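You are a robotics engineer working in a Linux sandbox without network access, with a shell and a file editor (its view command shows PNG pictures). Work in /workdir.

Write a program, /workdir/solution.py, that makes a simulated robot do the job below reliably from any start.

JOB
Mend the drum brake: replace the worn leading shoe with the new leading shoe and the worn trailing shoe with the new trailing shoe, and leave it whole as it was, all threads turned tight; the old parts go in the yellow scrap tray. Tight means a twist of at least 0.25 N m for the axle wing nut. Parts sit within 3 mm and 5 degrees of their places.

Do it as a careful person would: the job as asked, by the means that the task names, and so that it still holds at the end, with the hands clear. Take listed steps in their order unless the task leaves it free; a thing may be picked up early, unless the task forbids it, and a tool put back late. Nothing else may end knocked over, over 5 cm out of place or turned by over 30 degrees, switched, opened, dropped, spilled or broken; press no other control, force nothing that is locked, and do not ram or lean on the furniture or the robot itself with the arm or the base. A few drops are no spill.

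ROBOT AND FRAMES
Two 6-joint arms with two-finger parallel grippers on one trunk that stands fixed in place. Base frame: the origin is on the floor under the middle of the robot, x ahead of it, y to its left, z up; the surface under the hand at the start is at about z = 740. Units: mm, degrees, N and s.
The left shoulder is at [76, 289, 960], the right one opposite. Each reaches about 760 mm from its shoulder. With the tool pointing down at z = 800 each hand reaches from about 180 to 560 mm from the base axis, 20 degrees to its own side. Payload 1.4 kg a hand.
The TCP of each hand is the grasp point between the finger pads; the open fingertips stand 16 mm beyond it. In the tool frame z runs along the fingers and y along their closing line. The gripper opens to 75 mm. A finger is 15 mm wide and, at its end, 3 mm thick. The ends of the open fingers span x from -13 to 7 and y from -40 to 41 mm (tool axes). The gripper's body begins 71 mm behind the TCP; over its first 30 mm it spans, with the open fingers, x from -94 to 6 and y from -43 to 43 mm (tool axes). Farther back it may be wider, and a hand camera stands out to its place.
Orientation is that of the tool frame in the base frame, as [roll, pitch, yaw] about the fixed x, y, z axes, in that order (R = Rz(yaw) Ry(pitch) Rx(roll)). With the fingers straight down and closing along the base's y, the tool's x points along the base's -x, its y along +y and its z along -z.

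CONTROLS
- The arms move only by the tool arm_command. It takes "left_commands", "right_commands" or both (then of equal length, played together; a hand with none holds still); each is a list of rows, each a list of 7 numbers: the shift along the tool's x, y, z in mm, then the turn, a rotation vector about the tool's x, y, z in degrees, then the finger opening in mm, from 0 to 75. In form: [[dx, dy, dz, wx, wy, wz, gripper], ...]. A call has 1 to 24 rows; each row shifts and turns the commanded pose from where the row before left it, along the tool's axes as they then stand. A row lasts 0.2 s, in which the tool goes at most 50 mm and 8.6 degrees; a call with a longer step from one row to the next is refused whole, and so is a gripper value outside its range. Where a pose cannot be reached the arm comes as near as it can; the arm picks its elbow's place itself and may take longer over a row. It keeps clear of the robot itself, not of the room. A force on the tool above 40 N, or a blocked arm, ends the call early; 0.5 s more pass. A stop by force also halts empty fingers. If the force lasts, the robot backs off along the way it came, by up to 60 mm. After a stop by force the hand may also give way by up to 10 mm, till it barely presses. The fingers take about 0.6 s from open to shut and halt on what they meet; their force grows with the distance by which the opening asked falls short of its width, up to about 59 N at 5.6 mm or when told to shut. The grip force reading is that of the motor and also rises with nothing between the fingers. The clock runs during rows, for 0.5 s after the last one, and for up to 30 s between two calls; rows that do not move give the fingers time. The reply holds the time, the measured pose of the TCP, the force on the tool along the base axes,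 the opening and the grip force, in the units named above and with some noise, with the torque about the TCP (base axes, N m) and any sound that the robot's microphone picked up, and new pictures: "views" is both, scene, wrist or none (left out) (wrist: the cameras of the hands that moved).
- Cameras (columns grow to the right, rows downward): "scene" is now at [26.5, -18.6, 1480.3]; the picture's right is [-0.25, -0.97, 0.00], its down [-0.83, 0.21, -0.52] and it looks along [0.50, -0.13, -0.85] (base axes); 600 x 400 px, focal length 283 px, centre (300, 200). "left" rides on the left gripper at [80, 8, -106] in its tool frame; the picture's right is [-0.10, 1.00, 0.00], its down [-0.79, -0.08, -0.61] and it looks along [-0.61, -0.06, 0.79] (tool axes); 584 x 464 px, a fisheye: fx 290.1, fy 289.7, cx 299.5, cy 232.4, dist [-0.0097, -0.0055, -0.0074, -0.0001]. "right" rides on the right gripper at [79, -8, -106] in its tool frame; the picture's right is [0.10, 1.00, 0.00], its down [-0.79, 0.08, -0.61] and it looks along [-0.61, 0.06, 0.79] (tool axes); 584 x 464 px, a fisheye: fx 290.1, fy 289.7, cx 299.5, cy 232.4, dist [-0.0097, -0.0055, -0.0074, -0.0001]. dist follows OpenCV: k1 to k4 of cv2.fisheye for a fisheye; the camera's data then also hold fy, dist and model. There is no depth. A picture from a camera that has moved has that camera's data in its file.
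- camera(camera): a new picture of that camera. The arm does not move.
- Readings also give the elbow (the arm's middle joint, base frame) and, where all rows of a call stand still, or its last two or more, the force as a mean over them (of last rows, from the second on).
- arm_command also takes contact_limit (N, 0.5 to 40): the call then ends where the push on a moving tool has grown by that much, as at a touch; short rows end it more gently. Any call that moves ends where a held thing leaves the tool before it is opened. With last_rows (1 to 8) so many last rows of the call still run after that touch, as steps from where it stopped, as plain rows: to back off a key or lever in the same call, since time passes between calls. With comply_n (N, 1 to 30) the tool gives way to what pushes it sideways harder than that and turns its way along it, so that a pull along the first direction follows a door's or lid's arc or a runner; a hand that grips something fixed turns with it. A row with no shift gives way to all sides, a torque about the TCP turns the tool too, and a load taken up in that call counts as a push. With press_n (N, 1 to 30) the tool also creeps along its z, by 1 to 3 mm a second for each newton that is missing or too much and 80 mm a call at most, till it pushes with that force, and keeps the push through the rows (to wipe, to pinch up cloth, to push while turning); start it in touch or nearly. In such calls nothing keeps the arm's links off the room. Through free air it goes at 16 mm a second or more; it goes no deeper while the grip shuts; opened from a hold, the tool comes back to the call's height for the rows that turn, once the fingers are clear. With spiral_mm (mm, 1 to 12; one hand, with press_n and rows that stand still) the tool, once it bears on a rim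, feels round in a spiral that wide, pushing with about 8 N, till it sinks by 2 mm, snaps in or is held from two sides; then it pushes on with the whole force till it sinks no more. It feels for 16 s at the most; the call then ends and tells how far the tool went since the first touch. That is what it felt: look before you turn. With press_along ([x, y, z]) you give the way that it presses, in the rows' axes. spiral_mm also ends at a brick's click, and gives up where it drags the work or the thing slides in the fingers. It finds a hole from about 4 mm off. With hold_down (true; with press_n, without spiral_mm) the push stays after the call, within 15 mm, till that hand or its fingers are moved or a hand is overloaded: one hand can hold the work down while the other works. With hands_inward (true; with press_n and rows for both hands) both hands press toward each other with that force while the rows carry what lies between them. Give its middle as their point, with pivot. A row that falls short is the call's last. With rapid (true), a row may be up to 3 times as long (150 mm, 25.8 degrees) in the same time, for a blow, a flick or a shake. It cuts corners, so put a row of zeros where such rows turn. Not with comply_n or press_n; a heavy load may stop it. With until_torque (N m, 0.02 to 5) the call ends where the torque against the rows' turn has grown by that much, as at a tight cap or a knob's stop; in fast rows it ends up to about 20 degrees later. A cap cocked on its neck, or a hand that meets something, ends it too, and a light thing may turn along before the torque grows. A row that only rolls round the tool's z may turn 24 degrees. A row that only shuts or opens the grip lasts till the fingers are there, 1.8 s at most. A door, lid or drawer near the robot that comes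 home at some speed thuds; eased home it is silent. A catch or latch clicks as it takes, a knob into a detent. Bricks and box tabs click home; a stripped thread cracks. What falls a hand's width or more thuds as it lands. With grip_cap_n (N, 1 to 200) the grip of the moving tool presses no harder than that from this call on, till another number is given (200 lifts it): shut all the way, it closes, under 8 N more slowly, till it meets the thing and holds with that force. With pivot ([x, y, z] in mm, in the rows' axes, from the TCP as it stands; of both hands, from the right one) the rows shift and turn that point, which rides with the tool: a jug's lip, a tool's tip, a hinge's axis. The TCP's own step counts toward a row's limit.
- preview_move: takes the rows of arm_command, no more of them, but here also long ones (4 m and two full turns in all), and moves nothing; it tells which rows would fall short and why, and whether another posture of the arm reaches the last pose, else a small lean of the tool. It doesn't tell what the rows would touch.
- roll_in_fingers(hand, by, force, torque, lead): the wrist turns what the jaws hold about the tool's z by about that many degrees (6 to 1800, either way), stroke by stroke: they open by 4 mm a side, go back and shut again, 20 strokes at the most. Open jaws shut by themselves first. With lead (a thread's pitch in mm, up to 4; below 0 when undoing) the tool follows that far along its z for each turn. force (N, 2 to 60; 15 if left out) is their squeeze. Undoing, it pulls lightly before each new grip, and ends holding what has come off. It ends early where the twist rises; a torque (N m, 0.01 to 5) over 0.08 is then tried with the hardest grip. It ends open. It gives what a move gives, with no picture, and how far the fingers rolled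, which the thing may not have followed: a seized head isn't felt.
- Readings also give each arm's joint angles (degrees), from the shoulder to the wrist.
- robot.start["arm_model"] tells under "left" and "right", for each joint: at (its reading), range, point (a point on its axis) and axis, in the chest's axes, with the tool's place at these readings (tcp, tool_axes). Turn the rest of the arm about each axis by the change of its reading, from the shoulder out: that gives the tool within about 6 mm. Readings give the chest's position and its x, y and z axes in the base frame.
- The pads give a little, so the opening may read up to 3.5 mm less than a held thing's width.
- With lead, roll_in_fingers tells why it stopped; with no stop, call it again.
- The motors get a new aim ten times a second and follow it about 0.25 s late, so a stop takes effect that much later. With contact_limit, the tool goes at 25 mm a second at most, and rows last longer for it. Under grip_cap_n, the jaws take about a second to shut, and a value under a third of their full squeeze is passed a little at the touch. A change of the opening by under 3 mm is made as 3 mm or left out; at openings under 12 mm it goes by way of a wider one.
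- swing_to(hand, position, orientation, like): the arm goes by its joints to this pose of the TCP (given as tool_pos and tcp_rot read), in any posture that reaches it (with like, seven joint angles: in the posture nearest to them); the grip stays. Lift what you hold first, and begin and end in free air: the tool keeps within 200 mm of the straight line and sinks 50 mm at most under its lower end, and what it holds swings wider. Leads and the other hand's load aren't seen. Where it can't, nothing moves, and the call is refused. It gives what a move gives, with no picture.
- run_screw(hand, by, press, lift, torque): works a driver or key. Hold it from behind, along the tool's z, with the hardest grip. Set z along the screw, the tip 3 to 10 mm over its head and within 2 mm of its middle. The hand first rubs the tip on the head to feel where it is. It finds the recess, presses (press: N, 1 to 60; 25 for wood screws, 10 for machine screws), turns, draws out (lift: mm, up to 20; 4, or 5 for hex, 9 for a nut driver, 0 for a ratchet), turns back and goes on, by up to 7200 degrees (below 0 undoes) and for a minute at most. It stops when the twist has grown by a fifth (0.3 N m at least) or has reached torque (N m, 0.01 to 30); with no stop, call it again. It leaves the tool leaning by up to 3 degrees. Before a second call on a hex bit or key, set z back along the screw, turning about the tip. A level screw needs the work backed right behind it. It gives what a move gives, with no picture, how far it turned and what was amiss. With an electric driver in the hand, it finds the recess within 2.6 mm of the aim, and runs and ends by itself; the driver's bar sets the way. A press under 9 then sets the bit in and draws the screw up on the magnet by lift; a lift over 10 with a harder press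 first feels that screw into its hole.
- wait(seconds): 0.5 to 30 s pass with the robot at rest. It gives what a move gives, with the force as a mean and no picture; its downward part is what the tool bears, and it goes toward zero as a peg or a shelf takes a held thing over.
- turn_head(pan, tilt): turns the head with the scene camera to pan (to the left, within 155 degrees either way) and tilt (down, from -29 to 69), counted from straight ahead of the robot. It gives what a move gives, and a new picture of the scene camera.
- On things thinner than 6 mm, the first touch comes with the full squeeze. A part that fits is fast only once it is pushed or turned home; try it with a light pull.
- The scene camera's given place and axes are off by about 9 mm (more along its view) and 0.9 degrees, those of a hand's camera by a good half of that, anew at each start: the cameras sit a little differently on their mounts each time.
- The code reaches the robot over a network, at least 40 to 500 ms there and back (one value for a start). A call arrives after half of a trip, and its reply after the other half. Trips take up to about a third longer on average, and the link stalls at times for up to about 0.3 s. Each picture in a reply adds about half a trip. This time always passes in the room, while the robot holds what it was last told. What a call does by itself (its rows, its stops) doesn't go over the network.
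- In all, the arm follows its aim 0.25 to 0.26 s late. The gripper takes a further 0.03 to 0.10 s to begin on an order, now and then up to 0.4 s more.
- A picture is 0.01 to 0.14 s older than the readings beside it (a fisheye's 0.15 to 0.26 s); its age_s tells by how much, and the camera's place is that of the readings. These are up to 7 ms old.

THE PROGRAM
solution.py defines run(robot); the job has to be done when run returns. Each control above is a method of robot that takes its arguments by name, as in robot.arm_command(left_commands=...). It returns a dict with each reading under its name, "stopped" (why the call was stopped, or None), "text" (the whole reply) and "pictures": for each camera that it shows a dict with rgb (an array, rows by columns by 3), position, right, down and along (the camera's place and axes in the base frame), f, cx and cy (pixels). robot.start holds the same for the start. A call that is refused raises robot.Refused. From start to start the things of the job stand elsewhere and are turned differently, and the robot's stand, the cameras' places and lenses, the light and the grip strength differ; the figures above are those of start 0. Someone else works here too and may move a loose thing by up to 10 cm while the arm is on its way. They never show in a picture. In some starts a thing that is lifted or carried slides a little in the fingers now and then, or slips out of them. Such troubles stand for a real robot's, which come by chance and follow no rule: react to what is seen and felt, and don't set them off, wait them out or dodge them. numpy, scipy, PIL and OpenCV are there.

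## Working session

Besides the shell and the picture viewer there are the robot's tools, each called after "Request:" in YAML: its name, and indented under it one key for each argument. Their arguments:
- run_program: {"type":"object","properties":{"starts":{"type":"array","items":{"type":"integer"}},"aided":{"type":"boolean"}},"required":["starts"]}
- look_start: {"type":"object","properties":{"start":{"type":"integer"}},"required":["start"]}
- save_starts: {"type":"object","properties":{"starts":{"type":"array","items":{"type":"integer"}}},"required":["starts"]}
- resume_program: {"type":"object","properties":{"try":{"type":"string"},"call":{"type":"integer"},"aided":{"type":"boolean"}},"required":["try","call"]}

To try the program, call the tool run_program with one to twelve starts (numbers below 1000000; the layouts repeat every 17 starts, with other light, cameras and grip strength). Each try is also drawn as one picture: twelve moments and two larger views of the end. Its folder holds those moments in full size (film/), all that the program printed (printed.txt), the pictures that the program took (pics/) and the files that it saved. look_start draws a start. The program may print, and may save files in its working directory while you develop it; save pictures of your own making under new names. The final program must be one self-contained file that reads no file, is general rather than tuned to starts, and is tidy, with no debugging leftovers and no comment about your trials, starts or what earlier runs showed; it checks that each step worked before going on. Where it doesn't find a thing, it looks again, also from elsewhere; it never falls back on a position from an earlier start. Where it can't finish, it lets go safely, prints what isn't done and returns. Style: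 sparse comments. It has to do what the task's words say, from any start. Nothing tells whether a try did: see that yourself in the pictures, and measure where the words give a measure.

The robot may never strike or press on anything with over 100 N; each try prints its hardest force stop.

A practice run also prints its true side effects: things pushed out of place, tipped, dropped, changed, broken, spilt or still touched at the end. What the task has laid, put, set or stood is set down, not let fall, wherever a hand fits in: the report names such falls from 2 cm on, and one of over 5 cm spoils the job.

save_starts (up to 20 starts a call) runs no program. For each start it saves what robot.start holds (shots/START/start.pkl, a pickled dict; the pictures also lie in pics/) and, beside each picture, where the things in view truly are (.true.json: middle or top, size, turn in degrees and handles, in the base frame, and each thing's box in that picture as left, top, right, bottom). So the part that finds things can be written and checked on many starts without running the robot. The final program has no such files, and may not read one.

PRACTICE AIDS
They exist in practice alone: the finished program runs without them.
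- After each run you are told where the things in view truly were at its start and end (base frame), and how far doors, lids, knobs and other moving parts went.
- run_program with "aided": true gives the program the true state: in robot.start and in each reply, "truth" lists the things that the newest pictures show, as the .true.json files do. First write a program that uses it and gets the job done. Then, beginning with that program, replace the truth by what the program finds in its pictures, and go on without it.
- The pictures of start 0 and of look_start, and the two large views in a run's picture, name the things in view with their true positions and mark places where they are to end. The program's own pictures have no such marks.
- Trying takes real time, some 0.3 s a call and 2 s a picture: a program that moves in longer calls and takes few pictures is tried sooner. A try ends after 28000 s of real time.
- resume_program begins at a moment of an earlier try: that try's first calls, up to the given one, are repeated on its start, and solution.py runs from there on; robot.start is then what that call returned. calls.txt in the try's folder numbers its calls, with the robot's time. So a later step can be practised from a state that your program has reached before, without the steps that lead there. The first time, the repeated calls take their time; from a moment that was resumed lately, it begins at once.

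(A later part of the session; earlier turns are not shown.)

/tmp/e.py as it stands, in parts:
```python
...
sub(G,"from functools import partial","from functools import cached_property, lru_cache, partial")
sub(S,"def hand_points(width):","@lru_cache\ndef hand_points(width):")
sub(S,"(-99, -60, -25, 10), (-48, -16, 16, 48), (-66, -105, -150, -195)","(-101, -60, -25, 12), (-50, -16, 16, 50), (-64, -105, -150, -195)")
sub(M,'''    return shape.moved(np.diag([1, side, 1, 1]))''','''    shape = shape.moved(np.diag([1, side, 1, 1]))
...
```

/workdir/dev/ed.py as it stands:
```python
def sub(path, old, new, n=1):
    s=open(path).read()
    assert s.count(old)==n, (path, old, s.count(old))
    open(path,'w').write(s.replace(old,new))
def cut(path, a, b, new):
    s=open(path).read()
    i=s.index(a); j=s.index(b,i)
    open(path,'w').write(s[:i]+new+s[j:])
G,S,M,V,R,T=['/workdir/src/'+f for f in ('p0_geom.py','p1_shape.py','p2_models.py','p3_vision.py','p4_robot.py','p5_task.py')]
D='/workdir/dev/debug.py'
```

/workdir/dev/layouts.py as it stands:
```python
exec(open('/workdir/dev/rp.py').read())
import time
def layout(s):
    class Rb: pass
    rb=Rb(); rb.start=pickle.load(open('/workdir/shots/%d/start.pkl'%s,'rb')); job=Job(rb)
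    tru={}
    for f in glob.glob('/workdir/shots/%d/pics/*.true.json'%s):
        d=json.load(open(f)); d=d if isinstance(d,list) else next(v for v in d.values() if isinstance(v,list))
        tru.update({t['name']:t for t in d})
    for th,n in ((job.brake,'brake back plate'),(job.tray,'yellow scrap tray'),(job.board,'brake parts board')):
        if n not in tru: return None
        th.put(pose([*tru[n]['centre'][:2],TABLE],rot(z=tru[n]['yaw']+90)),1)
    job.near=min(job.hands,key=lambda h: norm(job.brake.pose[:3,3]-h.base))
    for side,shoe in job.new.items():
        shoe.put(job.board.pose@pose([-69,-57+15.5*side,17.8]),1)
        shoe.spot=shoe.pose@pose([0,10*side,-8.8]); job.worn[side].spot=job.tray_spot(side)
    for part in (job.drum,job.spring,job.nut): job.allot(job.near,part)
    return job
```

```bash
cd /workdir; cat dev/src_031/p3_vision.py dev/src_031/p4_robot.py
```

```text
# ---------------------------------------------------------------- pictures

SURE = 0.6  # the part of its edges that must be found before a thing counts as seen


class Picture:
    def __init__(self, data):
        self.rgb = data['rgb']
        u, _, vt = np.linalg.svd(np.array([data['right'], data['down'], data['along']], float).T)
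        self.place = pose(data['position'], u @ vt)
        self.f = np.array([data['f'], data.get('fy', data['f'])])
        self.centre = np.array([data['cx'], data['cy']])
        self.dist = np.r_[np.asarray(data['dist'])[::-1], 1] if 'dist' in data else None
        soft = cv2.GaussianBlur(self.rgb.astype(np.float32), (0, 0), 0.7)
        log = 100 * np.log(soft + 25)
        colour = cv2.GaussianBlur(log[..., :1] - log[..., :0:-1], (0, 0), 0.6) * [0.8, 1.2]
        grey = soft.mean(2)
        self.channels = np.dstack([100 * np.sqrt(grey / np.percentile(grey, 75) + 0.1) * 1.6, colour]).astype(np.float32)
        light = self.channels[..., 0]
        self.spots = cv2.GaussianBlur(light, (0, 0), 2.6) - cv2.GaussianBlur(light, (0, 0), 0.9)

    def project(self, Q):
        r = norm(Q[..., :2]) + 1e-9
        angle = np.arctan2(r, Q[..., 2])
        out = np.tan(np.minimum(angle, 1.5)) if self.dist is None else angle * np.polyval(self.dist, angle ** 2)
        return Q[..., :2] * (out / r)[..., None] * self.f + self.centre

    def ray(self, uv):
        m = (uv - self.centre) / self.f
        r = norm(m) + 1e-9
        angle = np.arctan(r)
        for _ in range(0 if self.dist is None else 10):
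            angle = r / np.polyval(self.dist, angle ** 2)
        return np.concatenate([m * (np.sin(angle) / r)[..., None], np.cos(angle)[..., None]], -1)

    def shows(self, uv, margin=4):
        inside = ((uv > margin) & (uv < np.array(self.rgb.shape[1::-1]) - 1 - margin)).all(-1)
        return inside if self.dist is None else inside & (norm(uv - self.centre) < 295)

    def edges(self, shape, M, others=()):
        """The shape's edge points in view, with their pixels and inward normals; M is its pose in the camera."""
        P, T, kind = shape.seen_from(inv(M)[:3, 3])
        Q = apply(M, P)
        uv = self.project(Q)
        ok = self.shows(uv)
        for other, N in others:
            ok &= ~other.hides(apply(inv(N), Q), inv(N)[:3, 3], 1.0)
        t = self.project(apply(M, P + 0.1 * T)) - uv
        n = t[:, ::-1] * [1, -1] / (norm(t)[:, None] + 1e-12)
        return P[ok], kind[ok], uv[ok], n[ok]

    def sample(self, image, uv):
        uv = uv.astype(np.float32)
        return cv2.remap(image, uv[..., 0], uv[..., 1], cv2.INTER_LINEAR, borderMode=cv2.BORDER_REPLICATE)

    def match(self, kind, uv, n, reach):
        """For each point the distance along its normal to the best edge of its kind, and that edge's strength."""
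        t = np.arange(-reach - 1, reach + 1.1, 0.5)
        line = uv[:, None] + n[:, None] * t[:, None]
        across = n[:, None, ::-1] * [1, -1]
        profile = sum(self.sample(self.channels, line + k * across) for k in (-1, 0, 1)) / 3
        g = contrast(profile[:, 2:] - profile[:, :-2], kind[:, None])
        t = t[2:-2]
        peak = (g[:, 1:-1] >= g[:, :-2]) & (g[:, 1:-1] > g[:, 2:]) & (g[:, 1:-1] > 0)
        k = (peak * np.sqrt(abs(g[:, 1:-1])) * np.exp(-(t / reach) ** 2)).argmax(1)
        i = np.arange(len(k))
        offset = t[k] + 0.5 * vertex(g[i, k], g[i, k + 1], g[i, k + 2])
        strength = g[i, k + 1] * peak[i, k]
        dot = np.flatnonzero(kind == DOT)
        if len(dot):
            t = np.arange(-np.ceil(reach) - 1, reach + 1.1)
            grid = np.stack(np.meshgrid(t, t), -1).reshape(-1, 2)
            g = self.sample(self.spots, np.round(uv[dot])[:, None] + grid)
            k = np.where(abs(grid).max(1) < t[-1], g, -99).argmax(1)
            i = np.arange(len(k))
            fine = np.stack([vertex(g[i, k - s], g[i, k], g[i, k + s]) for s in (1, len(t))], 1)
            offset[dot] = ((np.round(uv[dot]) + grid[k] + fine - uv[dot]) * n[dot]).sum(1)
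            strength[dot] = g[i, k] * (abs(fine).max(1) <= 0.5)
        return offset, strength


def vertex(a, b, c):
    return np.clip(0.5 * (a - c) / np.minimum(a - 2 * b + c, -1e-6), -1, 1)


def contrast(step, kind):
    light, warm, red = np.moveaxis(step, -1, 0)
    return np.select([kind == k for k in (ANY, LIGHT, DARK, BLUE, WARM, RED)],
                     [np.hypot(light, warm), light, -light, -warm, warm, red], 0)


class Fit:
    """A shape's pose in the camera, refined from a start and weighed against a prior."""

    def __init__(self, pics, shape, start, prior, spread, others=(), reaches=(6, 4, 3, 2, 2)):
        M, weight = start, np.linalg.inv(spread)
        self.pose, self.info, self.support, self.share = M, np.zeros((6, 6)), 0.0, 0.0
        for reach in reaches:
            P, kind, uv, n = pics[0].edges(shape, M, others)
            if len(P) < 20:
                return
            offset, strength = np.hstack([pic.match(kind, uv, n, reach) for pic in pics])
            P, uv, n = (np.tile(a, (len(pics), 1)) for a in (P, uv, n))
            trust = np.clip((strength - 1) / 5, 0, 1)

            def miss(N):
                return ((pics[0].project(apply(N, P)) - uv) * n).sum(1) - offset

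            for _ in range(3):
                r = miss(M)
                J = np.array([miss(nudged(M, 0.01 * e)) - r for e in np.eye(6)]).T / 0.01
                w = trust / (1 + (r / (0.3 * reach)) ** 2) ** 2
                self.info = J.T @ (J * w[:, None])
                M = nudged(M, -np.linalg.solve(self.info + weight, J.T @ (w * r) + weight @ between(prior, M)))
        self.pose, self.share = M, len(P) / len(shape.seen_from(inv(M)[:3, 3])[0])
        self.support = float(np.mean((strength > 1.8) & (abs(miss(M)) < 0.9)))


def scan(pic, shape, starts, radius, others=(), keep=3, least=20):
    """The best of the given poses, each slid across the picture by up to radius pixels."""
    slopes = [cv2.GaussianBlur(cv2.Sobel(pic.channels, cv2.CV_32F, *o) / 8, (0, 0), 1) for o in ((1, 0), (0, 1))]
    maps, found, radius = {}, [], int(radius)

    def evidence(kind, k):
        if (kind, k) not in maps:
            c, s = polar(1, k * 22.5)
            g = contrast(c * slopes[0] + s * slopes[1], kind) - abs(contrast(c * slopes[1] - s * slopes[0], kind))
            if kind == DOT:
                g = pic.spots
            g = cv2.dilate(np.clip(g, 0, 4).astype(np.float32), np.ones((3, 3)))
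            maps[kind, k] = np.pad(cv2.GaussianBlur(g, (0, 0), 1), radius)
        return maps[kind, k]

    for M in starts:
        P, kind, uv, n = pic.edges(shape, M, others)
        if len(P) < least:
            continue
        score = np.zeros((radius + 1, radius + 1), np.float32)
        picked = np.unique(np.linspace(0, len(P) - 1, 250).astype(int))
        sector = np.round(np.arctan2(n[:, 1], n[:, 0]) * 8 / np.pi).astype(int) % 16 * (kind < DOT)
        for i in picked:
            x, y = np.round(uv[i]).astype(int)
            score += evidence(kind[i], sector[i])[y:y + 2 * radius + 1:2, x:x + 2 * radius + 1:2]
        y, x = np.unravel_index(score.argmax(), score.shape)
        a, b = pic.ray(uv.mean(0)), pic.ray(uv.mean(0) + [2 * x - radius, 2 * y - radius])
        found.append((score[y, x] / max(len(picked), 40), pose(R=rot(*np.degrees(np.cross(a, b)))) @ M))
    return [M for _, M in sorted(found, key=lambda f: -f[0])[:keep]]


def variants(M, turns=(0,), depths=(1,)):
    return [pose(M[:3, 3] * d, M[:3, :3] @ rot(z=a)) for a in turns for d in depths]


def best_fit(pic, shape, prior, spread, others, radius, tries):
    starts = [prior] + scan(pic, shape, tries, radius, others)
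    return max((Fit([pic], shape, M, prior, spread, others) for M in starts), key=lambda f: f.support)


def search(pic, camera, thing, areas, turns, others=(), share=0.8):
    """Where a thing lies in one of the areas, each a point on a level surface and a reach from it, or None."""
    eye, origin, spread = inv(camera), camera[:3, 3], np.diag([100, 100, 100, 25, 25, 64])

    def lying(p, yaw=0):
        return eye @ pose(p, rot(z=yaw))

    def polish(shape, M, rest):
        tries = [N @ rest for N in variants(M, range(-15, 16, 3), (0.97, 1, 1.03))]
        return best_fit(pic, shape, M @ rest, spread, others, 8, tries)

    def genuine(fit):
        return not thing.twin or polish(thing.twin, fit.pose, np.eye(4)).support <= fit.support

    fits = []
    for (centre, reach), rest in product(areas, thing.rests):
        step = 55 * norm(origin - centre) / pic.f[0]
        axis = np.linspace(-reach, reach, 2 * int(np.ceil(2 * reach / step)) + 1)[1::2]
        places = [p for p in centre + list(product(axis, axis, [0])) if pic.shows(pic.project(apply(eye, p)))]
        full = len(thing.shape.seen_from(inv(lying(centre) @ rest)[:3, 3])[0])
        hints = []
        for M in scan(pic, thing.shape, [lying(p, a) @ rest for p in places for a in turns], 40, others, 40, 0.4 * full):
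            T = camera @ M @ inv(rest)
            p = origin + (T[:3, 3] - origin) * (centre[2] - origin[2]) / (T[2, 3] - origin[2])
            if len(hints) < 8 and all(norm(p - q) > 15 or abs(wrap(yaw_of(T) - a)) > 25 for q, a in hints):
                hints.append((p, yaw_of(T)))
                fits.append(polish(thing.shape, lying(*hints[-1]), rest))
    fits.sort(key=lambda fit: -fit.support)
    return next((camera @ fit.pose for fit in fits if fit.support > SURE and fit.share > share and genuine(fit)), None)


# ---------------------------------------------------------------- what is known of arms and things

class Belief:
    """Kalman filter over the arms' errors and the places of the things on the table."""

    def __init__(self):
        self.x, self.P = np.zeros(0), np.zeros((0, 0))

    def add(self, sigma):
        index = len(self.x) + np.arange(len(sigma))
        self.x = np.r_[self.x, np.zeros(len(sigma))]
        self.P = np.pad(self.P, (0, len(sigma)))
        self.loosen(index, sigma)
        return index

    def loosen(self, index, sigma):
        self.P[index, index] += np.square(sigma)

    def slope(self, predict, index):
        M, J = predict(), np.zeros((6, len(self.x)))
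        for i in index:
            self.x[i] += 0.01
            J[:, i] = between(M, predict()) / 0.01
            self.x[i] -= 0.01
        return J

    def update(self, predict, J, fit):
        S = J @ self.P @ J.T
        gain = self.P @ J.T @ np.linalg.inv(S)
        for _ in range(4):
            self.x += gain @ between(predict(), fit.pose)
        self.P -= gain @ (S - np.linalg.inv(np.linalg.inv(S) + fit.info)) @ gain.T


class Thing:
    """Lies on the table, or sits in a host, where it belongs within some play of its home."""

    rests = (np.eye(4),)  # the ways it can lie, the right one first
    period = 360  # the turn after which it looks the same
    twin = None  # a shape that it may be mistaken for
    play = ()  # across, in height, in tilt and in turn
    holds = ()  # point, closing line and width of the pinches that can move it
    topple = 30  # the most tilt from which it falls back into its right rest
    weight, squeeze = 0.0, 200
    slide = 6  # how far from the intended grasp it may be held

    def __init__(self, belief, name, shape, radius, height=0.0, **traits):
        self.belief, self.name, self.shape, self.radius = belief, name, shape, radius
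        vars(self).update(traits)
        self.home = self.seat = pose([0, 0, height])
        self.index = belief.add(np.zeros(6))
        self.origin = self.host = self.spot = None

    def put(self, T, across, height=0.5, tilt=0.2, turn=3.0):
        self.origin, self.host = T, None
        self.belief.x[self.index] = 0
        self.belief.P[self.index] = self.belief.P[:, self.index] = 0
        self.belief.loosen(self.index, [across, across, height, tilt, tilt, turn])

    @property
    def pose(self):
        return self.host.pose @ self.seat if self.host else nudged(self.origin, self.belief.x[self.index])

    @property
    def seated(self):
        return bool(self.host) and all(norm(off) < play for off, play in zip(np.split(between(self.home, self.seat), [2, 3, 5]), self.play))


class Hand:
    def __init__(self, robot, side, belief):
        self.robot, self.side, self.belief = robot, side, belief
        self.sign = 1 if side == 'left' else -1
        self.base = np.array([60, 300 * self.sign, 0]) + robot.start['chest position']
        self.index = belief.add([0.8, 1.3, 1.5, 2.5, 2, 2.5, 3, 3, 3, 0.5, 0.5, 0.5])
        self.reading = None
        self.note(robot.start)
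        self.grip = self.opening = 75
        self.aim, self.trim = self.angles, np.zeros(6)
        self.load, self.held, self.in_hand = 0.0, None, None
        self.picture = Picture(robot.start['pictures'][side])
        self.mount = inv(self.reading) @ self.picture.place

    def note(self, reply):
        R = Rotation.from_euler('xyz', reply[self.side + '_tcp_rot'], degrees=True).as_matrix()
        T = pose(reply[self.side + '_tool_pos'], R)
        if self.reading is not None:
            way = between(self.reading, T)
            far = norm(way[:3]) + 2 * norm(way[3:])
            self.belief.loosen(self.index[6:], np.sqrt(0.1 + far / 100) * np.array([1, 1, 1, 0.2, 0.2, 0.2]))
        self.reading = T
        self.angles = arm_angles(self.base, T)[0]
        self.width = reply[self.side + '_gripper_width']
        self.twist = reply[self.side + '_moment'][2]
        return reply

    def true_pose(self, angles):
        e = self.belief.x[self.index]
        return shifted(arm_pose(self.base, angles + e[:6]), e[6:9]) @ pose(R=rot(*e[9:]))

    @property
    def pose(self):
        return self.true_pose(self.angles) @ inv(arm_pose(self.base, self.angles)) @ self.reading

    def reading_for(self, T):
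        guess = T
        for _ in range(4):
            angles = arm_angles(self.base, guess)[0]
            guess = T @ inv(self.true_pose(angles)) @ arm_pose(self.base, angles)
        return guess

    def slack(self, T):
        return arm_slack(self.base, self.reading_for(T))

    def eased(self, T, margin=5):
        """T, leant toward the shoulder just enough to be within reach."""
        axis = np.r_[polar(1, bearing(T[:3, 3] - self.base) - 90), 0]
        for tilt in range(45):
            leant = turned(T, rot(*axis * tilt), T[:3, 3])
            if self.slack(leant) >= margin:
                return leant
        return T

    def angles_for(self, T):
        return arm_angles(self.base, self.reading_for(T))[0]

    def viewpoint(self, point, distance):
        """A pose from which the camera sees a point clear of the fingers."""
        ray = apply(self.mount, [0, *polar(distance, 110)])
        views = [tool(point, bearing(point - self.base), lean) @ pose(-ray) for lean in range(6, 40, 2)]
        return max(views, key=lambda T: min(self.slack(T), 5))

    def drive(self, aims, **options):
        """Command joint angles in turn; tells whether a stop on torque came first."""
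        poses = [arm_pose(self.base, self.aim)]
        for q in aims:
            poses += stages(poses[-1], arm_pose(self.base, q), *((140, 25) if options.get('rapid') else (45, 8.2)))
        rows = [[*map(float, between(A, B)), float(self.grip)] for A, B in zip(poses, poses[1:])]
        self.aim = aims[-1]
        for i in range(0, len(rows), 24):
            reply = self.note(self.robot.arm_command(**{self.side + '_commands': rows[i:i + 24]}, **options))
            why = reply['stopped']
            if why or any('out of reach' in key for key in reply):
                self.aim, self.trim = self.angles, np.zeros(6)
                if why and not ('until_torque' in options and 'torque' in why):
                    raise Mishap(why)
                return bool(why)
        return False

    def follow(self, path, step=30.0, turn=7.5, push=(0, 0, 0), **options):
        """Go through true poses in straight legs, aiming ahead by what friction, load and push take."""
        poses = [self.pose]
        for goal in path:
            poses += stages(poses[-1], goal, step, turn)
        qs = np.array([self.angles] + [self.angles_for(T) for T in poses[1:]])
        force = np.add(push, [0, 0, self.load])
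        aims = [q + self.trim + arm_yield(self.base, q, force, np.zeros(3)) for q in qs[1:]]
        lead = np.clip(25 * np.diff(qs, axis=0), -0.7 * DRAG, 0.7 * DRAG)
        quiver = aims[-1] + np.outer([1, -1, 0], [0.02, 0, 0, 0, 0, 0])
        return self.drive([*(aims + lead), *quiver], **options)

    def go(self, *path, within=None, leeway=20, **options):
        self.follow(path, **options)
        for _ in range(6 if within else 0):
            if norm(between(self.pose, path[-1]) * [1, 1, 0.5, 0.5, 0.5, 0.5]) < within:
                break
            trim = self.trim + 0.35 * (self.angles_for(path[-1]) - self.angles)
            shift = between(arm_pose(self.base, self.angles), arm_pose(self.base, self.angles + trim))[:3]
            self.trim = trim / max(1, abs(trim).max() / 3, norm(shift) / 12)
            self.follow(path[-1:], **options)
        if norm(between(self.pose, path[-1])[:3]) > leeway:
            self.trim = np.zeros(6)
            raise Blocked('the %s hand is held up' % self.side)

    def travel(self, goal):
        """Rise above everything on the table, and cross to a goal or to the place over it."""
        level, here = TABLE + 139 + (0.55 * self.held.radius if self.held else 0), self.pose
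        top, over = (raised(T, max(0, level - apply(T, hand_points(0))[:, 2].min())) for T in (here, goal))
        ends = self.eased(top), self.eased(over)
        line = stages(*ends, 40, 7.5)
        joints = np.linspace(*map(self.angles_for, ends), len(line) + 1)[1:]
        way = stages(here, top, 30, 7.5) + [pose(T[:3, 3], self.true_pose(q)[:3, :3]) for T, q in zip(line, joints)]
        self.aim, self.trim = self.aim - self.trim, np.zeros(6)
        self.go(*[self.eased(T) for T in way], step=45, leeway=40)
        drift = self.angles + arm_yield(self.base, self.angles, [0, 0, self.load], np.zeros(3)) - self.aim
        self.aim = self.aim + drift - 0.8 * np.clip(drift, -DRAG, DRAG)

    def withdraw(self):
        self.travel(tool([320, 335 * self.sign, 1010], 0, 10))

    def set_grip(self, opening, force=None):
        self.grip = opening
        self.drive([self.aim], **({} if force is None else {'grip_cap_n': force}))
        return self.width

    def snap(self):
        self.note(self.robot.wait(seconds=0.5))
        return Picture(self.robot.camera(camera=self.side)['pictures'][self.side])

    def calibrate(self, pics):
        """Find how the camera sits on its mount from the outline of the open fingers."""
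        shape, prior = finger_shape(self.width), inv(self.mount)
        shape.solids = []
        P, _, _, n = pics[0].edges(shape, prior)
        axis = np.arange(-13, 13.1, 1.3)
        shifts = np.stack(np.meshgrid(axis, axis, axis), -1).reshape(-1, 1, 3)
        uv = pics[0].project(apply(prior, P + shifts))
        score = 0
        for pic in pics:
            light = cv2.GaussianBlur(pic.channels[..., 0], (0, 0), 1.2)
            score = score + np.clip(pic.sample(light, uv - n) - pic.sample(light, uv + n), -2, 8).sum(1)
        fit = Fit(pics, shape, prior @ pose(shifts[score.argmax(), 0]), prior, np.diag([16, 16, 16, 0.05, 0.05, 0.05]),
                  reaches=(3, 3, 2, 2))
        self.mount = inv(fit.pose)
        return fit.support

    @property
    def camera(self):
        return self.pose @ self.mount

    def blockers(self, *things):
        """What may hide things from the camera: the fingers, what they hold, and the things given."""
        others = [(finger_shape(self.width), inv(self.mount))]
        others += [(self.held.shape, inv(self.mount) @ self.in_hand)] if self.held else []
        return others + [(thing.shape, inv(self.camera) @ thing.pose) for thing in things]

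    def locate(self, thing, pic, hiding=()):
        """Fit a resting thing near its expected place, and learn from it."""
        def predict():
            return inv(self.camera) @ thing.pose

        prior, J = predict(), self.belief.slope(predict, np.r_[self.index, thing.index])
        spread = J @ self.belief.P @ J.T
        radius = np.clip(2 * np.sqrt(np.trace(spread[:3, :3])) * pic.f[0] / norm(prior[:3, 3]), 8, 60)
        count = min(int(np.sqrt(spread[5, 5]) / 2), 4)
        tries = variants(prior, range(-4 * count, 4 * count + 1, 4), (0.94, 0.97, 1, 1.03, 1.06) if radius > 20 else (1,))
        fit = best_fit(pic, thing.shape, prior, spread, self.blockers(*hiding), radius, tries)
        if fit.support > SURE:
            self.belief.update(predict, J, fit)
        return fit.support > SURE

    def inspect(self, pic, others=()):
        """Fit the held thing; tells whether it is still there."""
        eye, shape, others = inv(self.mount), self.held.shape, self.blockers()[:1] + list(others)
        prior = eye @ self.in_hand
        fit = best_fit(pic, shape, prior, np.diag([4, 4, 4, 25, 25, 25]), others, 10, [prior])
        if fit.support < 0.65:
            swung = [eye @ turned(self.in_hand, rot(y=a), [0, 0, 10]) for a in range(-40, 41, 4)]
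            slid = best_fit(pic, shape, prior, np.diag([64, 64, 64, 400, 400, 400]), others, 24, swung)
            fit = slid if slid.support > max(fit.support + 0.1, 0.55) else fit
        if fit.support > 0.45:
            self.in_hand = self.mount @ fit.pose
        return fit.support > 0.45
```

```bash
cd /workdir; cp dev/src_031/*.py src/; sed -i 's/^sub(S,"def hand_points(width):"/sub(M,"def hand_points(width):"/; s/^sub(S,"(-99, -60/sub(M,"(-99, -60/' /tmp/e.py; grep -n "def hand_points\|def finger_shape\|def box_shape" src/*; cp /tmp/e.py dev/keep/e_big.py; mkdir -p /tmp/bak; cp dev/debug.py dev/layouts.py /tmp/bak/; python3 /tmp/e.py
```

```text
src/p1_shape.py:129:def finger_shape(width):
src/p2_models.py:1:def hand_points(width):
src/p2_models.py:103:def box_shape(x, y, height, wall):
```

```bash
cd /workdir; dev/build.sh dev/t4.py; sed -n 98,140p src/p2_models.py; cat src/p5_task.py
```

```text
        shape.block([[s * r, y, z] for r, z in wing for y in (-2.2, 2.2)])
        for y in (-2.2, 2.2):
            for a, b in zip(wing, wing[1:]):
                shape.line([s * a[0], y, a[1]], [s * b[0], y, b[1]], ANY, cut=0.6, step=1.5)
        for r, z in wing[2:5]:
            shape.line([s * r, -2.2, z], [s * r, 2.2, z], ANY, cut=0.6, step=1.3)
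    return shape


def box_shape(x, y, height):
    shape, corners = Shape(), rectangle(-x, x, -y, y)
    shape.outline(corners, height, SKIP, WARM, cut=12, step=5)
    shape.outline(corners, 1, WARM, SKIP, cut=12, step=5)
    return shape


def tray_shape():
    shape = box_shape(77.5, 97.5, 35)
    shape.prism(rectangle(-66, 66, -86, 86), -9, 4)
    for s in (1, -1):
        shape.prism(s * rectangle(65.5, 77.5, -97.5, 97.5), 0, 35)
        shape.prism(s * rectangle(-77.5, 77.5, 85.5, 97.5), 0, 35)
    return shape


def board_shape():
    shape = box_shape(150, 150, 9)
    shape.prism(rectangle(-150, 150, -150, 150), 0, 9)
    shape.prism(rectangle(-82, -42, 48, 106), 0, 19)
    shape.cylinder((66, -76), 4, 0, 19)
    return shape


# ---------------------------------------------------------------- the job

TIGHT = 0.45  # N m


class Job:
    def __init__(self, robot):
        self.robot, self.belief = robot, Belief()
        self.left, self.right = self.hands = [Hand(robot, side, self.belief) for side in ('left', 'right')]
        self.near = self.active = self.left
        self.blocked, self.doubts = None, []

        thing = partial(Thing, self.belief)

        def shoe(side, new):
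            name = '%s %s shoe' % ('new' if new else 'worn', 'trailing' if side > 0 else 'leading')
            rests = [pose([0, -26 * side, 8.8], rot(y=a)) for a in (0, 180)]
            rests += [pose([0, 0, z], rot(x=a * side)) for z, a in ((-1, 90), (51.8, -90))]
            holds = []
            for rim in (pose([*polar(47.9, a * side), 0], rot(z=(a - 90) * side)) for a in (90, 55, 125)):
                for face in (0, 180):
                    holds += pinches(rim @ pose(R=rot(y=face)) @ pose([0, 0, 10]), 7.3, range(-50, 51, 5))
                holds += pinches(rim @ pose(R=rot(x=90)), 17.3, range(0, 360, 10))
            return thing(name, shoe_shape(side, new), 48, SHOE_Z, play=(1.3, 1.5, 2.5, 1.3), weight=0.8, topple=72,
                         rests=rests, right=1 if new else 4, holds=holds, twin=pose(R=rot(z=4 * side) @ rot(y=180)))

        around = range(0, 360, 5)
        self.brake = thing('brake', None, 105)
        self.tray = thing('tray', tray_shape(), 125, period=180)
        self.board = thing('board', board_shape(), 210, period=90)
        self.nut = thing('nut', nut_shape(), 28, NUT_Z + THREAD, play=(2.5, 4, 9, 180), weight=0.4, slide=4,
                         rests=[pose(), *[pose([10, 0, 9.6], rot(y=-90) @ rot(z=90 + a)) for a in (-16, 16)],
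                                pose([10, 0, 15.8], rot(y=-125) @ rot(z=90))],
                         holds=pinches(pose([0, 0, 18], rot(z=90)), 46.5, around))
        self.nut.seat = pose([0, 0, NUT_Z])
        self.drum = thing('drum', drum_shape(), 64, DRUM_Z, play=(2, 1.8, 2.5, 180), weight=4.7, period=20,
                          holds=[hold for a in (0, 60, 120) for hold in pinches(pose([0, 0, 52], rot(z=a)), 53.5, range(-30, 41, 10))])
        self.spring = thing('spring', spring_shape(), 38, SPRING_Z, play=(1.8, 1.8, 4.5, 4), squeeze=30, slide=3.5,
                            rests=[pose([0, 0, 6.6], rot(y=13)), pose([0, 0, 1.7], rot(x=180))], topple=70,
                            holds=pinches(pose([HOLE[0], 0, -4]), 63.8, around) + pinches(pose(), 45, around))
        self.worn, self.new = ({side: shoe(side, new) for side in (-1, 1)} for new in (False, True))
        self.shoes = [*self.worn.values(), *self.new.values()]
        self.parts = [self.drum, self.spring, self.nut, *self.shoes]
        for part in (self.nut, self.drum, self.spring, *self.worn.values()):
            part.host = self.brake
        self.dress()

    def steps(self):
        steps = [('find the things', self.survey), ('take off the nut', self.remove_nut),
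                 ('take off the drum', self.remove_drum), ('take out the spring', self.remove_spring)]
        for side in (-1, 1):
            steps += [('scrap the ' + self.worn[side].name, partial(self.scrap_shoe, side)),
                      ('fit the ' + self.new[side].name, partial(self.fit_shoe, side))]
        return steps + [('refit the spring', self.fit_spring), ('refit the drum', self.fit_drum),
                        ('put on the nut', self.fit_nut), ('tighten the nut', self.tighten),
                        ('take the hands away', self.clear)]

    def attempt(self, step):
        why = None
        for _ in range(16):
            try:
                if why:
                    self.recover(self.active)
                return step()
            except Mishap as mishap:
                why = mishap
                note('MISHAP', why)
        raise Trouble(why)

    def recover(self, hand):
        """Free the hand unless it still holds its part, and look for a part that it has lost."""
        part, picture = hand.held, hand.snap(1.5)
        if part and hand.width > 2:
            return None if hand.inspect(picture) else self.park(hand)
        if part:
            part.put(hand.pose @ hand.in_hand, 30)
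        hand.held, hand.load = None, 0.0
        hand.set_grip(hand.opening)
        if part and norm((part.pose - self.brake.pose)[:2, 3]) < 40:
            hand.travel(hand.viewpoint(apply(self.brake.pose, part.home[:3, 3]), 220))
            self.settle(hand, part)
        elif part:
            self.find(hand, part)

    def let_go(self):
        """Set down whatever is still held, and take the hands away."""
        hand = self.active
        for _ in range(3):
            with suppress(Trouble, Mishap, self.robot.Refused):
                if hand.held:
                    self.park(hand)
        with suppress(Mishap, self.robot.Refused):
            hand.held, hand.load = None, 0.0
            hand.set_grip(hand.opening)
            self.clear()

    def clear(self):
        for hand in self.hands:
            if hand.pose[2, 3] < 975 or hand.sign * hand.pose[1, 3] < 305:
                hand.withdraw()

    # ------------------------------------------------------------ looking

    def dress(self):
        """Give the brake the looks of what is mounted on it."""
        parts = [self.drum] if self.drum.host else [part for part in (self.spring, *self.shoes) if part.host]
        self.brake.shape = Shape(base_shape() if self.drum.host else plate_shape(),
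                                 *[part.shape.moved(part.seat) for part in parts])

    def axle(self, hand):
        shape = Shape()
        shape.cylinder((0, 0), 4, 50, AXLE_TOP)
        return [(shape, inv(hand.camera) @ self.brake.pose)]

    def check_hold(self, hand):
        hand.picture = hand.snap()
        if hand.held and not hand.inspect(hand.picture, self.axle(hand)):
            raise Mishap('the %s is not seen in the fingers' % hand.held.name)

    def look(self, hand, thing):
        """Take a picture and learn from it; tells whether the thing is about where it was expected."""
        self.check_hold(hand)
        return hand.locate(thing.host or thing, hand.picture, [self.nut] if self.nut.host else [])

    def measure(self, hand, part, sigma, turns=(0,)):
        """A part's pose in the brake, from the last picture, or None."""
        M = inv(hand.camera) @ self.brake.pose
        prior, others = M @ part.seat, hand.blockers() + self.axle(hand)
        fit = best_fit(hand.picture, part.shape, prior, np.diag(np.square(sigma)), others, 8, variants(prior, turns))
        return inv(M) @ fit.pose if fit.support > 0.5 else None

    def settle(self, hand, part):
        """See how a part has come to rest in the brake, or else where it has gone."""
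        part.host, part.seat = self.brake, part.home
        self.dress()
        self.look(hand, self.brake)
        turns = range(-90, 90, 6) if part is self.nut else range(-12, 13, 3)
        seat = self.measure(hand, part, [2, 2, 4, 5, 5, max(turns)], turns)
        note('seat', seat)
        part.seat = part.home if seat is None else seat
        if seat is None or not part.seated:
            part.put(part.pose, 30)
        self.dress()
        if not part.host:
            self.find(hand, part)

    def grounded(self, part, T):
        """A pose moved up or down onto what lies under it."""
        free = [dz for dz in range(-12, 13) if self.gap(part, apply(raised(T, dz), part.shape.points)) > -0.5]
        return raised(T, free[0]) if free and free[0] > -12 else T

    def seek(self, hand, thing, areas):
        """Take a picture; the poses at which it may show a thing, and not one of its likes."""
        fresh = thing.origin is None
        half, step = (60, 12) if thing is self.brake else (thing.period / 2, 20)
        turns = np.arange(step / 2 - half, half, step) + (yaw_of(thing.pose) if thing not in self.parts else 0)
        likes = [shoe.middle for shoe in self.shoes if thing in self.shoes and shoe is not thing and (shoe.host or shoe.origin is not None)]
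        hand.picture = hand.snap()
        found = search(hand.picture, hand.camera, thing, areas, turns, thing.rests[:1 if fresh else None], hand.blockers(),
                       thing in self.parts and not fresh)
        return [T for T in found if all(norm(thing.shape.middle(T) - other) > 24 for other in likes) and not (fresh and tilt_of(T) > 30)]

    def confirm(self, hand, thing, T):
        """Check a find, that of a part from close by, and learn from it."""
        if thing not in self.parts:
            thing.put(pose([*T[:2, 3], TABLE], rot(z=yaw_of(T))), 10)
            return hand.locate(thing, hand.picture)
        middle = thing.shape.middle(T)
        views = [hand.viewpoint(middle, 150 + 1.5 * thing.radius + more) for more in (0, 30, 60, 90)]
        for view in [view for view in views if self.fits(hand, thing, raised(view, -12))][:1]:
            hand.travel(view)
            hand.go(view, step=15)
            for T in self.seek(hand, thing, [(np.r_[middle[:2], thing.shape.bottom(self.grounded(thing, T))], 15)])[:1]:
                thing.put(self.grounded(thing, T), 10, 1.5, 4, 4)
                hand.belief.loosen(hand.index[6:9], [3, 3, 5])
                thing.stray = True
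                return hand.locate(thing, hand.picture)
        return False

    def find(self, hand, thing, around=None):
        """Search for a thing from one viewpoint after another."""
        thing = thing.host or thing
        last = thing.pose if around is None else around
        centre, axle = np.r_[thing.shape.middle(last)[:2], TABLE], self.brake.pose[:3, 3]
        hand.grip = hand.grip if hand.held else 75
        for shift in ((0, 0), (-80, 0), (0, 100), (0, -100), (80, 0), (-80, 150), (-80, -150)):
            point = centre + [*shift, 0]
            view = hand.viewpoint(point + [0, 0, 40 * (thing is self.brake)], 290)
            if hand.slack(view) < 0 or norm((point - hand.base)[:2]) < 230 or point[1] < min(centre[1], self.right.base[1]):
                continue
            hand.travel(view)
            levels = (45, 100) if around is None and thing in self.parts and norm(point - axle) < 140 else ()
            found = self.seek(hand, thing, [(point, 150)] + [(axle + [0, 0, z], 50) for z in levels])
            if any(self.confirm(hand, thing, T) for T in found[:2]):
                return
        thing.put(last, 30)
        if not (thing in self.worn.values() and self.in_tray(thing)):
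            raise Trouble('the %s was not found' % thing.name)
        self.doubts.append('the %s was left over the tray but is not seen in it' % thing.name)

    def survey(self):
        self.clear()
        missing = [(self.brake, range(-75, 76, 15)), (self.tray, range(-90, 90, 10)), (self.board, range(-40, 50, 10))]
        for pan, tilt in ((0, 60), (20, 55), (-20, 55)):
            pic = Picture(self.robot.turn_head(pan=pan, tilt=tilt)['pictures']['scene'])
            for thing, turns in missing:
                for T in search(pic, pic.place, thing, [(np.array([480, 0, TABLE]), 480)], turns, thing.rests)[:1]:
                    thing.put(pose([*T[:2, 3], TABLE], rot(z=yaw_of(T))), 10, turn=2)
            missing = [(thing, turns) for thing, turns in missing if thing.origin is None]
            if not missing:
                break
        else:
            raise Trouble('the %s was not found' % missing[0][0].name)
        self.near = min(self.hands, key=lambda hand: norm(self.brake.pose[:3, 3] - hand.base))
        for hand, thing in ((self.right, self.tray), (self.left, self.board)):
            pictures = [self.use(hand).picture]
            for target in (self.brake, thing):
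                hand.travel(hand.viewpoint(apply(target.pose, [0, 0, 40]) - [60 * (target is self.board), 0, 0], 300))
                pictures.append(hand.snap())
                hand.calibrate(pictures)
                if not hand.locate(target, pictures[-1]) and target is not self.board:
                    self.find(hand, target)
        for side, shoe in self.new.items():
            self.find(self.left, shoe, shifted(self.board.pose, [-90, -30 - 26 * side, 0]))
            shoe.spot = shoe.pose @ pose([0, 10 * side, 0]) @ inv(shoe.rests[0])
        for part in (self.drum, self.spring, self.nut):
            self.allot(self.near, part)

    def tray_spot(self, side):
        flip = 180 * (abs(self.azimuth(self.right, self.tray)) > 110)
        return self.tray.pose @ pose([0, 0, 4], rot(z=flip)) @ pose([0, 40 * side, 0])

    def room(self, hand, part, places):
        """How much space is left for a part, and for the hand at it, at these places on the table."""
        reach = norm(places - hand.base[:2])
        way = (places - hand.base[:2]) / reach[:, None]
        gaps = [reach - 230, 490 - reach, places[:, 0] - 30 * way[:, 0] - DECK[0, 0], places[:, 0] - 138 * way[:, 0] - DECK[1, 0]]
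        if self.blocked is not None:
            gaps.append(norm(places - self.blocked[:2]) - 40)
        for thing, half in ((self.brake, (75, 80)), (self.tray, (80, 100)), (self.board, (150, 150))):
            local = apply(inv(thing.pose), np.c_[places, np.full(len(places), TABLE)])[:, :2]
            gaps.append(norm(np.maximum(abs(local) - half, 0)) - part.radius - 10)
        for other in self.parts:
            if other is not part and (other.spot is not None or not other.host):
                at = other.spot[:2, 3] if other.host else other.middle[:2]
                for back in (0, 60, 120) if other is self.drum else (0,):
                    gaps.append(norm(places - way * back - at) - other.radius - part.radius - 10)
        return np.min(gaps, 0)

    def free_spots(self, hand, part):
        """Empty places on the table that face away from the shoulder, the best first."""
        grid = np.array(list(product(np.arange(205 + part.radius, 460, 10), hand.sign * np.arange(-130, 301, 10))))
< truncated lines 286-395 >
...f placings(self, hand, part, grip, spot, T):
        """The turns about a spot at which a grip, a grasp with its opening, can hold a part in some attitude."""
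        grasp, opening = grip
        if apply(spot @ T @ grasp, hand_points(opening))[:, 2].min() > spot[2, 3] - 3:
            for turn in sorted(range(-180, 180, 15), key=lambda a: abs(wrap(a, 180 if part is self.nut else 360))):
                place = spot @ pose(R=rot(z=turn)) @ T
                if self.fits(hand, part, place @ grasp, opening):
                    yield place

    def ways_down(self, hand, part, grips, spots, most):
        """Grips and places from which the part falls into a right rest, the most level first."""
        for spot, tilt, rest, grip in product(spots, range(0, most + 1, 4), part.rests[:part.right], grips):
            T = pose(R=rot(*tilt * unit(np.cross((rest @ grip[0])[:3, 2], [0, 0, -1])))) @ rest
            if tilt:
                T = shifted(T, [*-part.shape.middle(T)[:2], 22 * (tilt > 45) - part.shape.bottom(T)])
            yield from ((grip, place) for place in self.placings(hand, part, grip, spot, T))

    def grips_on(self, part, place):
        """The pinches on a part that lies at a place, as deep as the surface under it lets them go."""
        grips = []
        for grasp, width in part.holds:
            T, opening = place @ grasp, min(width + 13, 75)
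            up = max(0, part.shape.bottom(place) - 2 - apply(T, hand_points(opening))[:, 2].min())
            if up < 7 and abs(T[2, 1]) < 0.6:
                grips.append(((inv(place) @ raised(T, up), opening), width))
        return sorted(grips, key=lambda grip: (place @ grip[0][0])[2, 2])

    def plan(self, hand, part, grips, margin=0):
        """A grip and a place that leave the part lying right, or else so that a second move can."""
        self.allot(hand, part)
        spots = [part.spot, *islice(self.free_spots(hand, part), 0, 60, 8)]
        yield from self.ways_down(hand, part, grips, spots, part.topple - margin)
        stops = []
        for rest in part.rests[part.right:]:
            onward = [grip for grip, _ in self.grips_on(part, rest)
                      if next(self.ways_down(hand, part, [grip], spots, part.topple - 4), None)]
            for spot, grip in product(spots, grips):
                for place in self.placings(hand, part, grip, spot, rest):
                    stops.append((grip, place))
                    if any(self.fits(hand, part, raised(place @ grasp, -1), opening + 4) for grasp, opening in onward):
                        yield grip, place
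        yield from stops

    def park(self, hand):
        part = hand.held
        try:
            for (grasp, _), place in self.plan(hand, part, [(inv(hand.in_hand), hand.opening)]):
                note('place', round(tilt_of(place)), part.shape.middle(place), round(180 - tilt_of(place @ grasp)), round(heading(place @ grasp)))
                hand.travel(place @ grasp)
                return self.lay(hand, place)
            raise Blocked('the %s cannot be laid down' % part.name)
        except Blocked:
            self.blocked, part.spot = part.spot[:3, 3], None
            raise

    def rearrange(self, hand, part):
        """Take a stray part however it can be reached, and leave it nearer to lying right."""
        grips = [(grip, width) for grip, width in self.grips_on(part, part.pose) if self.fits(hand, part, part.pose @ grip[0], grip[1])]
        for chosen, _ in self.plan(hand, part, [grip for grip, _ in grips], 4) if grips else ():
            note('stray', len(grips), round(tilt_of(part.pose)), round(180 - tilt_of(part.pose @ chosen[0])), round(heading(part.pose @ chosen[0])), chosen[1], 'to', round(tilt_of(_)))
            self.take(hand, part, *chosen, next(width for grip, width in grips if grip is chosen), 28)
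            self.park(hand)
            raise Mishap('the %s did not lie right' % part.name)
        raise Trouble('the %s cannot be picked up' % part.name)

    def put_aside(self, hand, part):
        if hand.held:
            self.park(hand)
        if part.stray and self.room(hand, part, part.middle[None, :2]) < -15:
            self.rearrange(hand, part)

    def insert(self, hand, grasp, home, point, entry, sink, push):
        """Feel the held part into its home; at a point of it, it meets its mate some way above that."""
        def aim(height, offset=(0, 0)):
            return self.brake.pose @ shifted(home, [*offset, height]) @ inv(hand.in_hand)

        def sunk():
            T = inv(self.brake.pose @ home) @ hand.pose @ hand.in_hand
            note('height', apply(T, point) - point, tilt_of(T))
            return apply(T, point)[2] - point[2] < entry - sink and tilt_of(T) < 12

        down = (0, 0, -push)
        self.check_grasp(hand, grasp)
        self.approach(hand, self.brake, lambda: aim(0), entry + 14)
        self.check_grasp(hand, grasp)
        hand.go(aim(entry + 4), within=1, step=3)
        self.look(hand, self.brake)
        hand.go(aim(entry + 2.5), within=0.8, step=3)
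        hand.go(aim(entry - 1.5), step=0.7)
        hand.go(aim(entry - 1.5), push=down)
        for k in np.arange(84).reshape(4, -1):
            if sunk():
                break
            hand.go(*[aim(entry - 1.5, offset) for offset in polar(1.5 + k / 16, 52 * k)], push=down)
        if sunk():
            hand.go(aim(0), step=2.5)
            hand.load = 0.0
            hand.go(aim(0), push=down)
            self.look(hand, self.brake)
        if not sunk():
            hand.load = hand.held.weight
            raise Mishap('the %s does not go in' % hand.held.name)

    def leave(self, hand, opening):
        """Let go of the held part in the brake, and see that it is seated."""
        part = hand.held
        self.release(hand, opening)
        self.settle(hand, part)
        if not part.seated:
            raise Mishap('the %s is not seated' % part.name)

    # ------------------------------------------------------------ the nut

    def nut_grasp(self, yaw, lean):
        return pinch([0, 0, 5], yaw, lean, 4.6)

    def read_nut(self, hand):
        """Measure the turn and the height of the nut on its axle."""
        if not self.look(hand, self.brake):
            raise Mishap('the brake has moved')
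        T = self.measure(hand, self.nut, [0.4, 0.4, 2, 1, 1, 90], range(-90, 90, 6))
        if T is None:
            raise Mishap('the nut is not seen')
        self.nut.seat = pose([0, 0, T[2, 3]], rot(z=yaw_of(T)))

    def face_nut(self, hand):
        """Bring the open fingers down round the nut; returns the lean that the strokes need."""
        centre = self.brake.pose @ pose([0, 0, NUT_Z + THREAD], rot(z=self.azimuth(hand, self.brake)))
        grasp = self.choose(hand, partial(self.nut_grasp, 0), *[centre @ pose(R=rot(z=a)) for a in (-50, 50)])
        hand.grip = hand.opening = 70
        self.approach(hand, self.brake, lambda: pose(self.nut.pose[:3, 3], centre[:3, :3]) @ grasp, 25)
        self.read_nut(hand)
        return 180 - tilt_of(grasp)

    def arc(self, hand, lean, end):
        """Poses of the hand round the nut, from its present heading to another."""
        yaws = np.linspace(heading(hand.pose), end, 2 + int(abs(heading(hand.pose) - end) / 14))[1:]
        return [hand.eased(pose(self.nut.pose[:3, 3]) @ self.nut_grasp(yaw, lean), 3) for yaw in yaws]

    def grip_nut(self, hand, lean, least):
        """Take the nut by its hub or by the tips of its wings, at the first heading from the least on."""
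        wing = yaw_of(self.nut.pose)
        start = least + (wing - least) % 90
        by_hub = abs(wrap(start - wing, 180)) < 45
        hand.go(*self.arc(hand, lean, start), step=4, turn=16, within=2.2, rapid=True)
        if abs(hand.set_grip(0, 200) - (17.7 if by_hub else 46.5)) > 3:
            raise Mishap('the grip on the nut is wrong')
        return by_hub

    def turn_nut(self, hand, lean, end, **options):
        before = heading(hand.pose)
        stopped = hand.follow(self.arc(hand, lean, end), **options)
        turn = heading(hand.pose) - before
        self.nut.seat = self.nut.seat @ pose([0, 0, turn * PITCH / 360], rot(z=turn))
        note('turn', round(before), round(turn), hand.width, hand.twist, stopped, self.nut.seat[2, 3])
        return stopped

    def unscrew(self, hand):
        lean, middle = self.face_nut(hand), bearing(self.brake.pose[:3, 3] - hand.base)
        for count in range(45):
            by_hub = self.grip_nut(hand, lean, middle - 55)
            self.turn_nut(hand, lean, middle + 46)
            if by_hub and self.nut.seat[2, 3] > NUT_Z + THREAD - 0.7:
                low = hand.pose
                hand.go(hand.eased(raised(low, 12), 2), step=2)
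                rise = (hand.pose - low)[2, 3]
                note('pull', rise)
                if rise > 4:
                    self.nut.seat, hand.opening = raised(self.nut.seat, rise), 45
                    return self.lift(hand, self.nut, 12)
                hand.go(low, step=3)
            hand.set_grip(70)
            if count < 2 or count % 3 == 1:
                self.read_nut(hand)
        raise Trouble('the nut does not come off')

    def remove_nut(self):
        hand = self.use(self.near)
        if self.nut.host:
            self.unscrew(hand)
        self.put_aside(hand, self.nut)

    def fit_nut(self):
        hand, nut = self.use(self.near), self.nut
        if nut.seated:
            return
        yaw = 180 * (abs(heading(inv(hand.in_hand)) if hand.held else self.azimuth(hand, nut)) > 90)
        nut.home = pose([0, 0, NUT_Z + THREAD], rot(z=self.azimuth(hand, self.brake) + 30 - yaw))
        grasp = self.choose(hand, partial(self.nut_grasp, yaw), self.brake.pose @ raised(nut.home, 25))
        self.pick(hand, nut, grasp, 45, 17.7, 20)
        self.insert(hand, grasp, nut.home @ pose([*polar(1.3, yaw), 0]), [0, 0, 0], 9.3, 3.5, 2.5)
        self.leave(hand, 70)

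    def wring(self, hand, lean, limit, twist):
        """Turn on in small steps; tells whether the twist was reached with the grip intact."""
        width = hand.width
        for _ in range(20):
            if heading(hand.pose) < limit:
                break
            self.turn_nut(hand, lean, heading(hand.pose) - 6, turn=2)
            if hand.width < width - 2:
                break
            if hand.twist > twist:
                return True
        return False

    def tighten(self):
        """Under load the hub slips until the edges of the fingers meet the wings, so no stroke is short."""
        hand, idle = self.use(self.near), [0.1]
        lean, middle = self.face_nut(hand), bearing(self.brake.pose[:3, 3] - hand.base)
        for count in range(45):
            self.grip_nut(hand, lean, middle - 20)
            met = self.turn_nut(hand, lean, min(middle - 46, heading(hand.pose) - 50), turn=5, until_torque=0.2)
            idle.append(hand.twist)
            tight = met and self.wring(hand, lean, middle - 68, np.median(idle) + TIGHT)
            hand.set_grip(70)
            if met or count % 3 == 2 or self.nut.seat[2, 3] < NUT_Z + 1.2:
                self.read_nut(hand)
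            if tight and self.nut.seat[2, 3] < NUT_Z + 2:
                return
            if tight:
                raise Trouble('the nut is stuck above its seat')
        raise Trouble('the nut does not come tight')

    # ------------------------------------------------------------ the drum

    def pick_drum(self, hand):
        yaw = self.azimuth(hand, self.brake)
        grasp = self.choose(hand, lambda lean: pinch([0, 0, 43], yaw, lean, 4.6), self.brake.pose @ raised(self.drum.home, 85))
        self.pick(hand, self.drum, grasp, 75, 53.5, 85 if self.drum.host else 20)
        return grasp

    def remove_drum(self):
        hand = self.use(self.near)
        if self.drum.host:
            self.pick_drum(hand)
        self.put_aside(hand, self.drum)

    def fit_drum(self):
        hand = self.use(self.near)
        if not self.drum.seated:
            self.insert(hand, self.pick_drum(hand), self.drum.home, [0, 0, 11], 68, 4, 3)
            self.leave(hand, 75)

    # ------------------------------------------------------------ the spring

    def remove_spring(self):
        hand = self.use(self.near)
        if self.spring.host:
            grasp = self.choose(hand, lambda lean: pinch([0, 0, -4.2], 0, lean, 1), raised(self.spring.pose, 25))
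            self.pick(hand, self.spring, grasp, 56, 45, 22)
        self.put_aside(hand, self.spring)

    def fit_spring(self):
        hand, spring = self.use(self.near), self.spring
        if spring.seated:
            return
        grasp = self.choose(hand, lambda lean: pinch([HOLE[0], 0, -2.8], 0, lean, 4), self.brake.pose @ raised(spring.home, 25))
        self.pick(hand, spring, grasp, 75, 63.8, 20)
        self.insert(hand, grasp, shifted(spring.home, [-1.6, 0, 0]), [HOLE[0], 0, 0], 9.4, 2.4, 1.5)
        self.leave(hand, 69)

    # ------------------------------------------------------------ the shoes

    def pick_shoe(self, hand, shoe, side):
        yaw = 0.7 * self.azimuth(hand, self.brake)
        grasp = self.choose(hand, lambda lean: pinch([*polar(47.9, yaw + 90 * side), 1.5], yaw, lean, 5.5),
                            self.brake.pose @ raised(shoe.home, 28))
        self.pick(hand, shoe, grasp, 21, 7.3, 28)
        return grasp

    def in_tray(self, shoe):
        return not shoe.host and (abs(apply(inv(self.tray.pose), shoe.middle)[:2]) < (55, 75)).all()

    def scrap_shoe(self, side):
        hand, shoe = self.use(self.right), self.worn[side]

        def place():
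            return self.tray_spot(side) @ shoe.rests[0]

        shoe.spot = self.tray_spot(side)
        if hand.held or not self.in_tray(shoe):
            self.check_grasp(hand, self.pick_shoe(hand, shoe, side))
            self.approach(hand, self.tray, lambda: place() @ inv(hand.in_hand), 70)
            self.lay(hand, place())
        if not self.in_tray(shoe):
            raise Mishap('the %s is not in the tray' % shoe.name)

    def fit_shoe(self, side):
        hand, shoe, eye = self.use(self.left), self.new[side], np.r_[EYE * [1, side], 0]
        if not shoe.seated:
            self.insert(hand, self.pick_shoe(hand, shoe, side), turned(shoe.home, rot(z=-2 * side), eye), eye, 19, 3.5, 2.5)
            hand.go(self.brake.pose @ turned(shoe.home, rot(z=1.5 * side), eye) @ inv(hand.in_hand), turn=0.6)
            self.leave(hand, 21)


def run(robot):
    job = Job(robot)
    steps = job.steps()
    for i, (_, step) in enumerate(steps):
        try:
            job.attempt(step)
        except (Trouble, robot.Refused) as why:
            job.let_go()
            print('Stopped: %s. Not done: %s.' % (why, '; '.join(name for name, _ in steps[i:])))
            return
    print('; '.join(['Both shoes are changed, and the nut is tight', *job.doubts]) + '.')
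```

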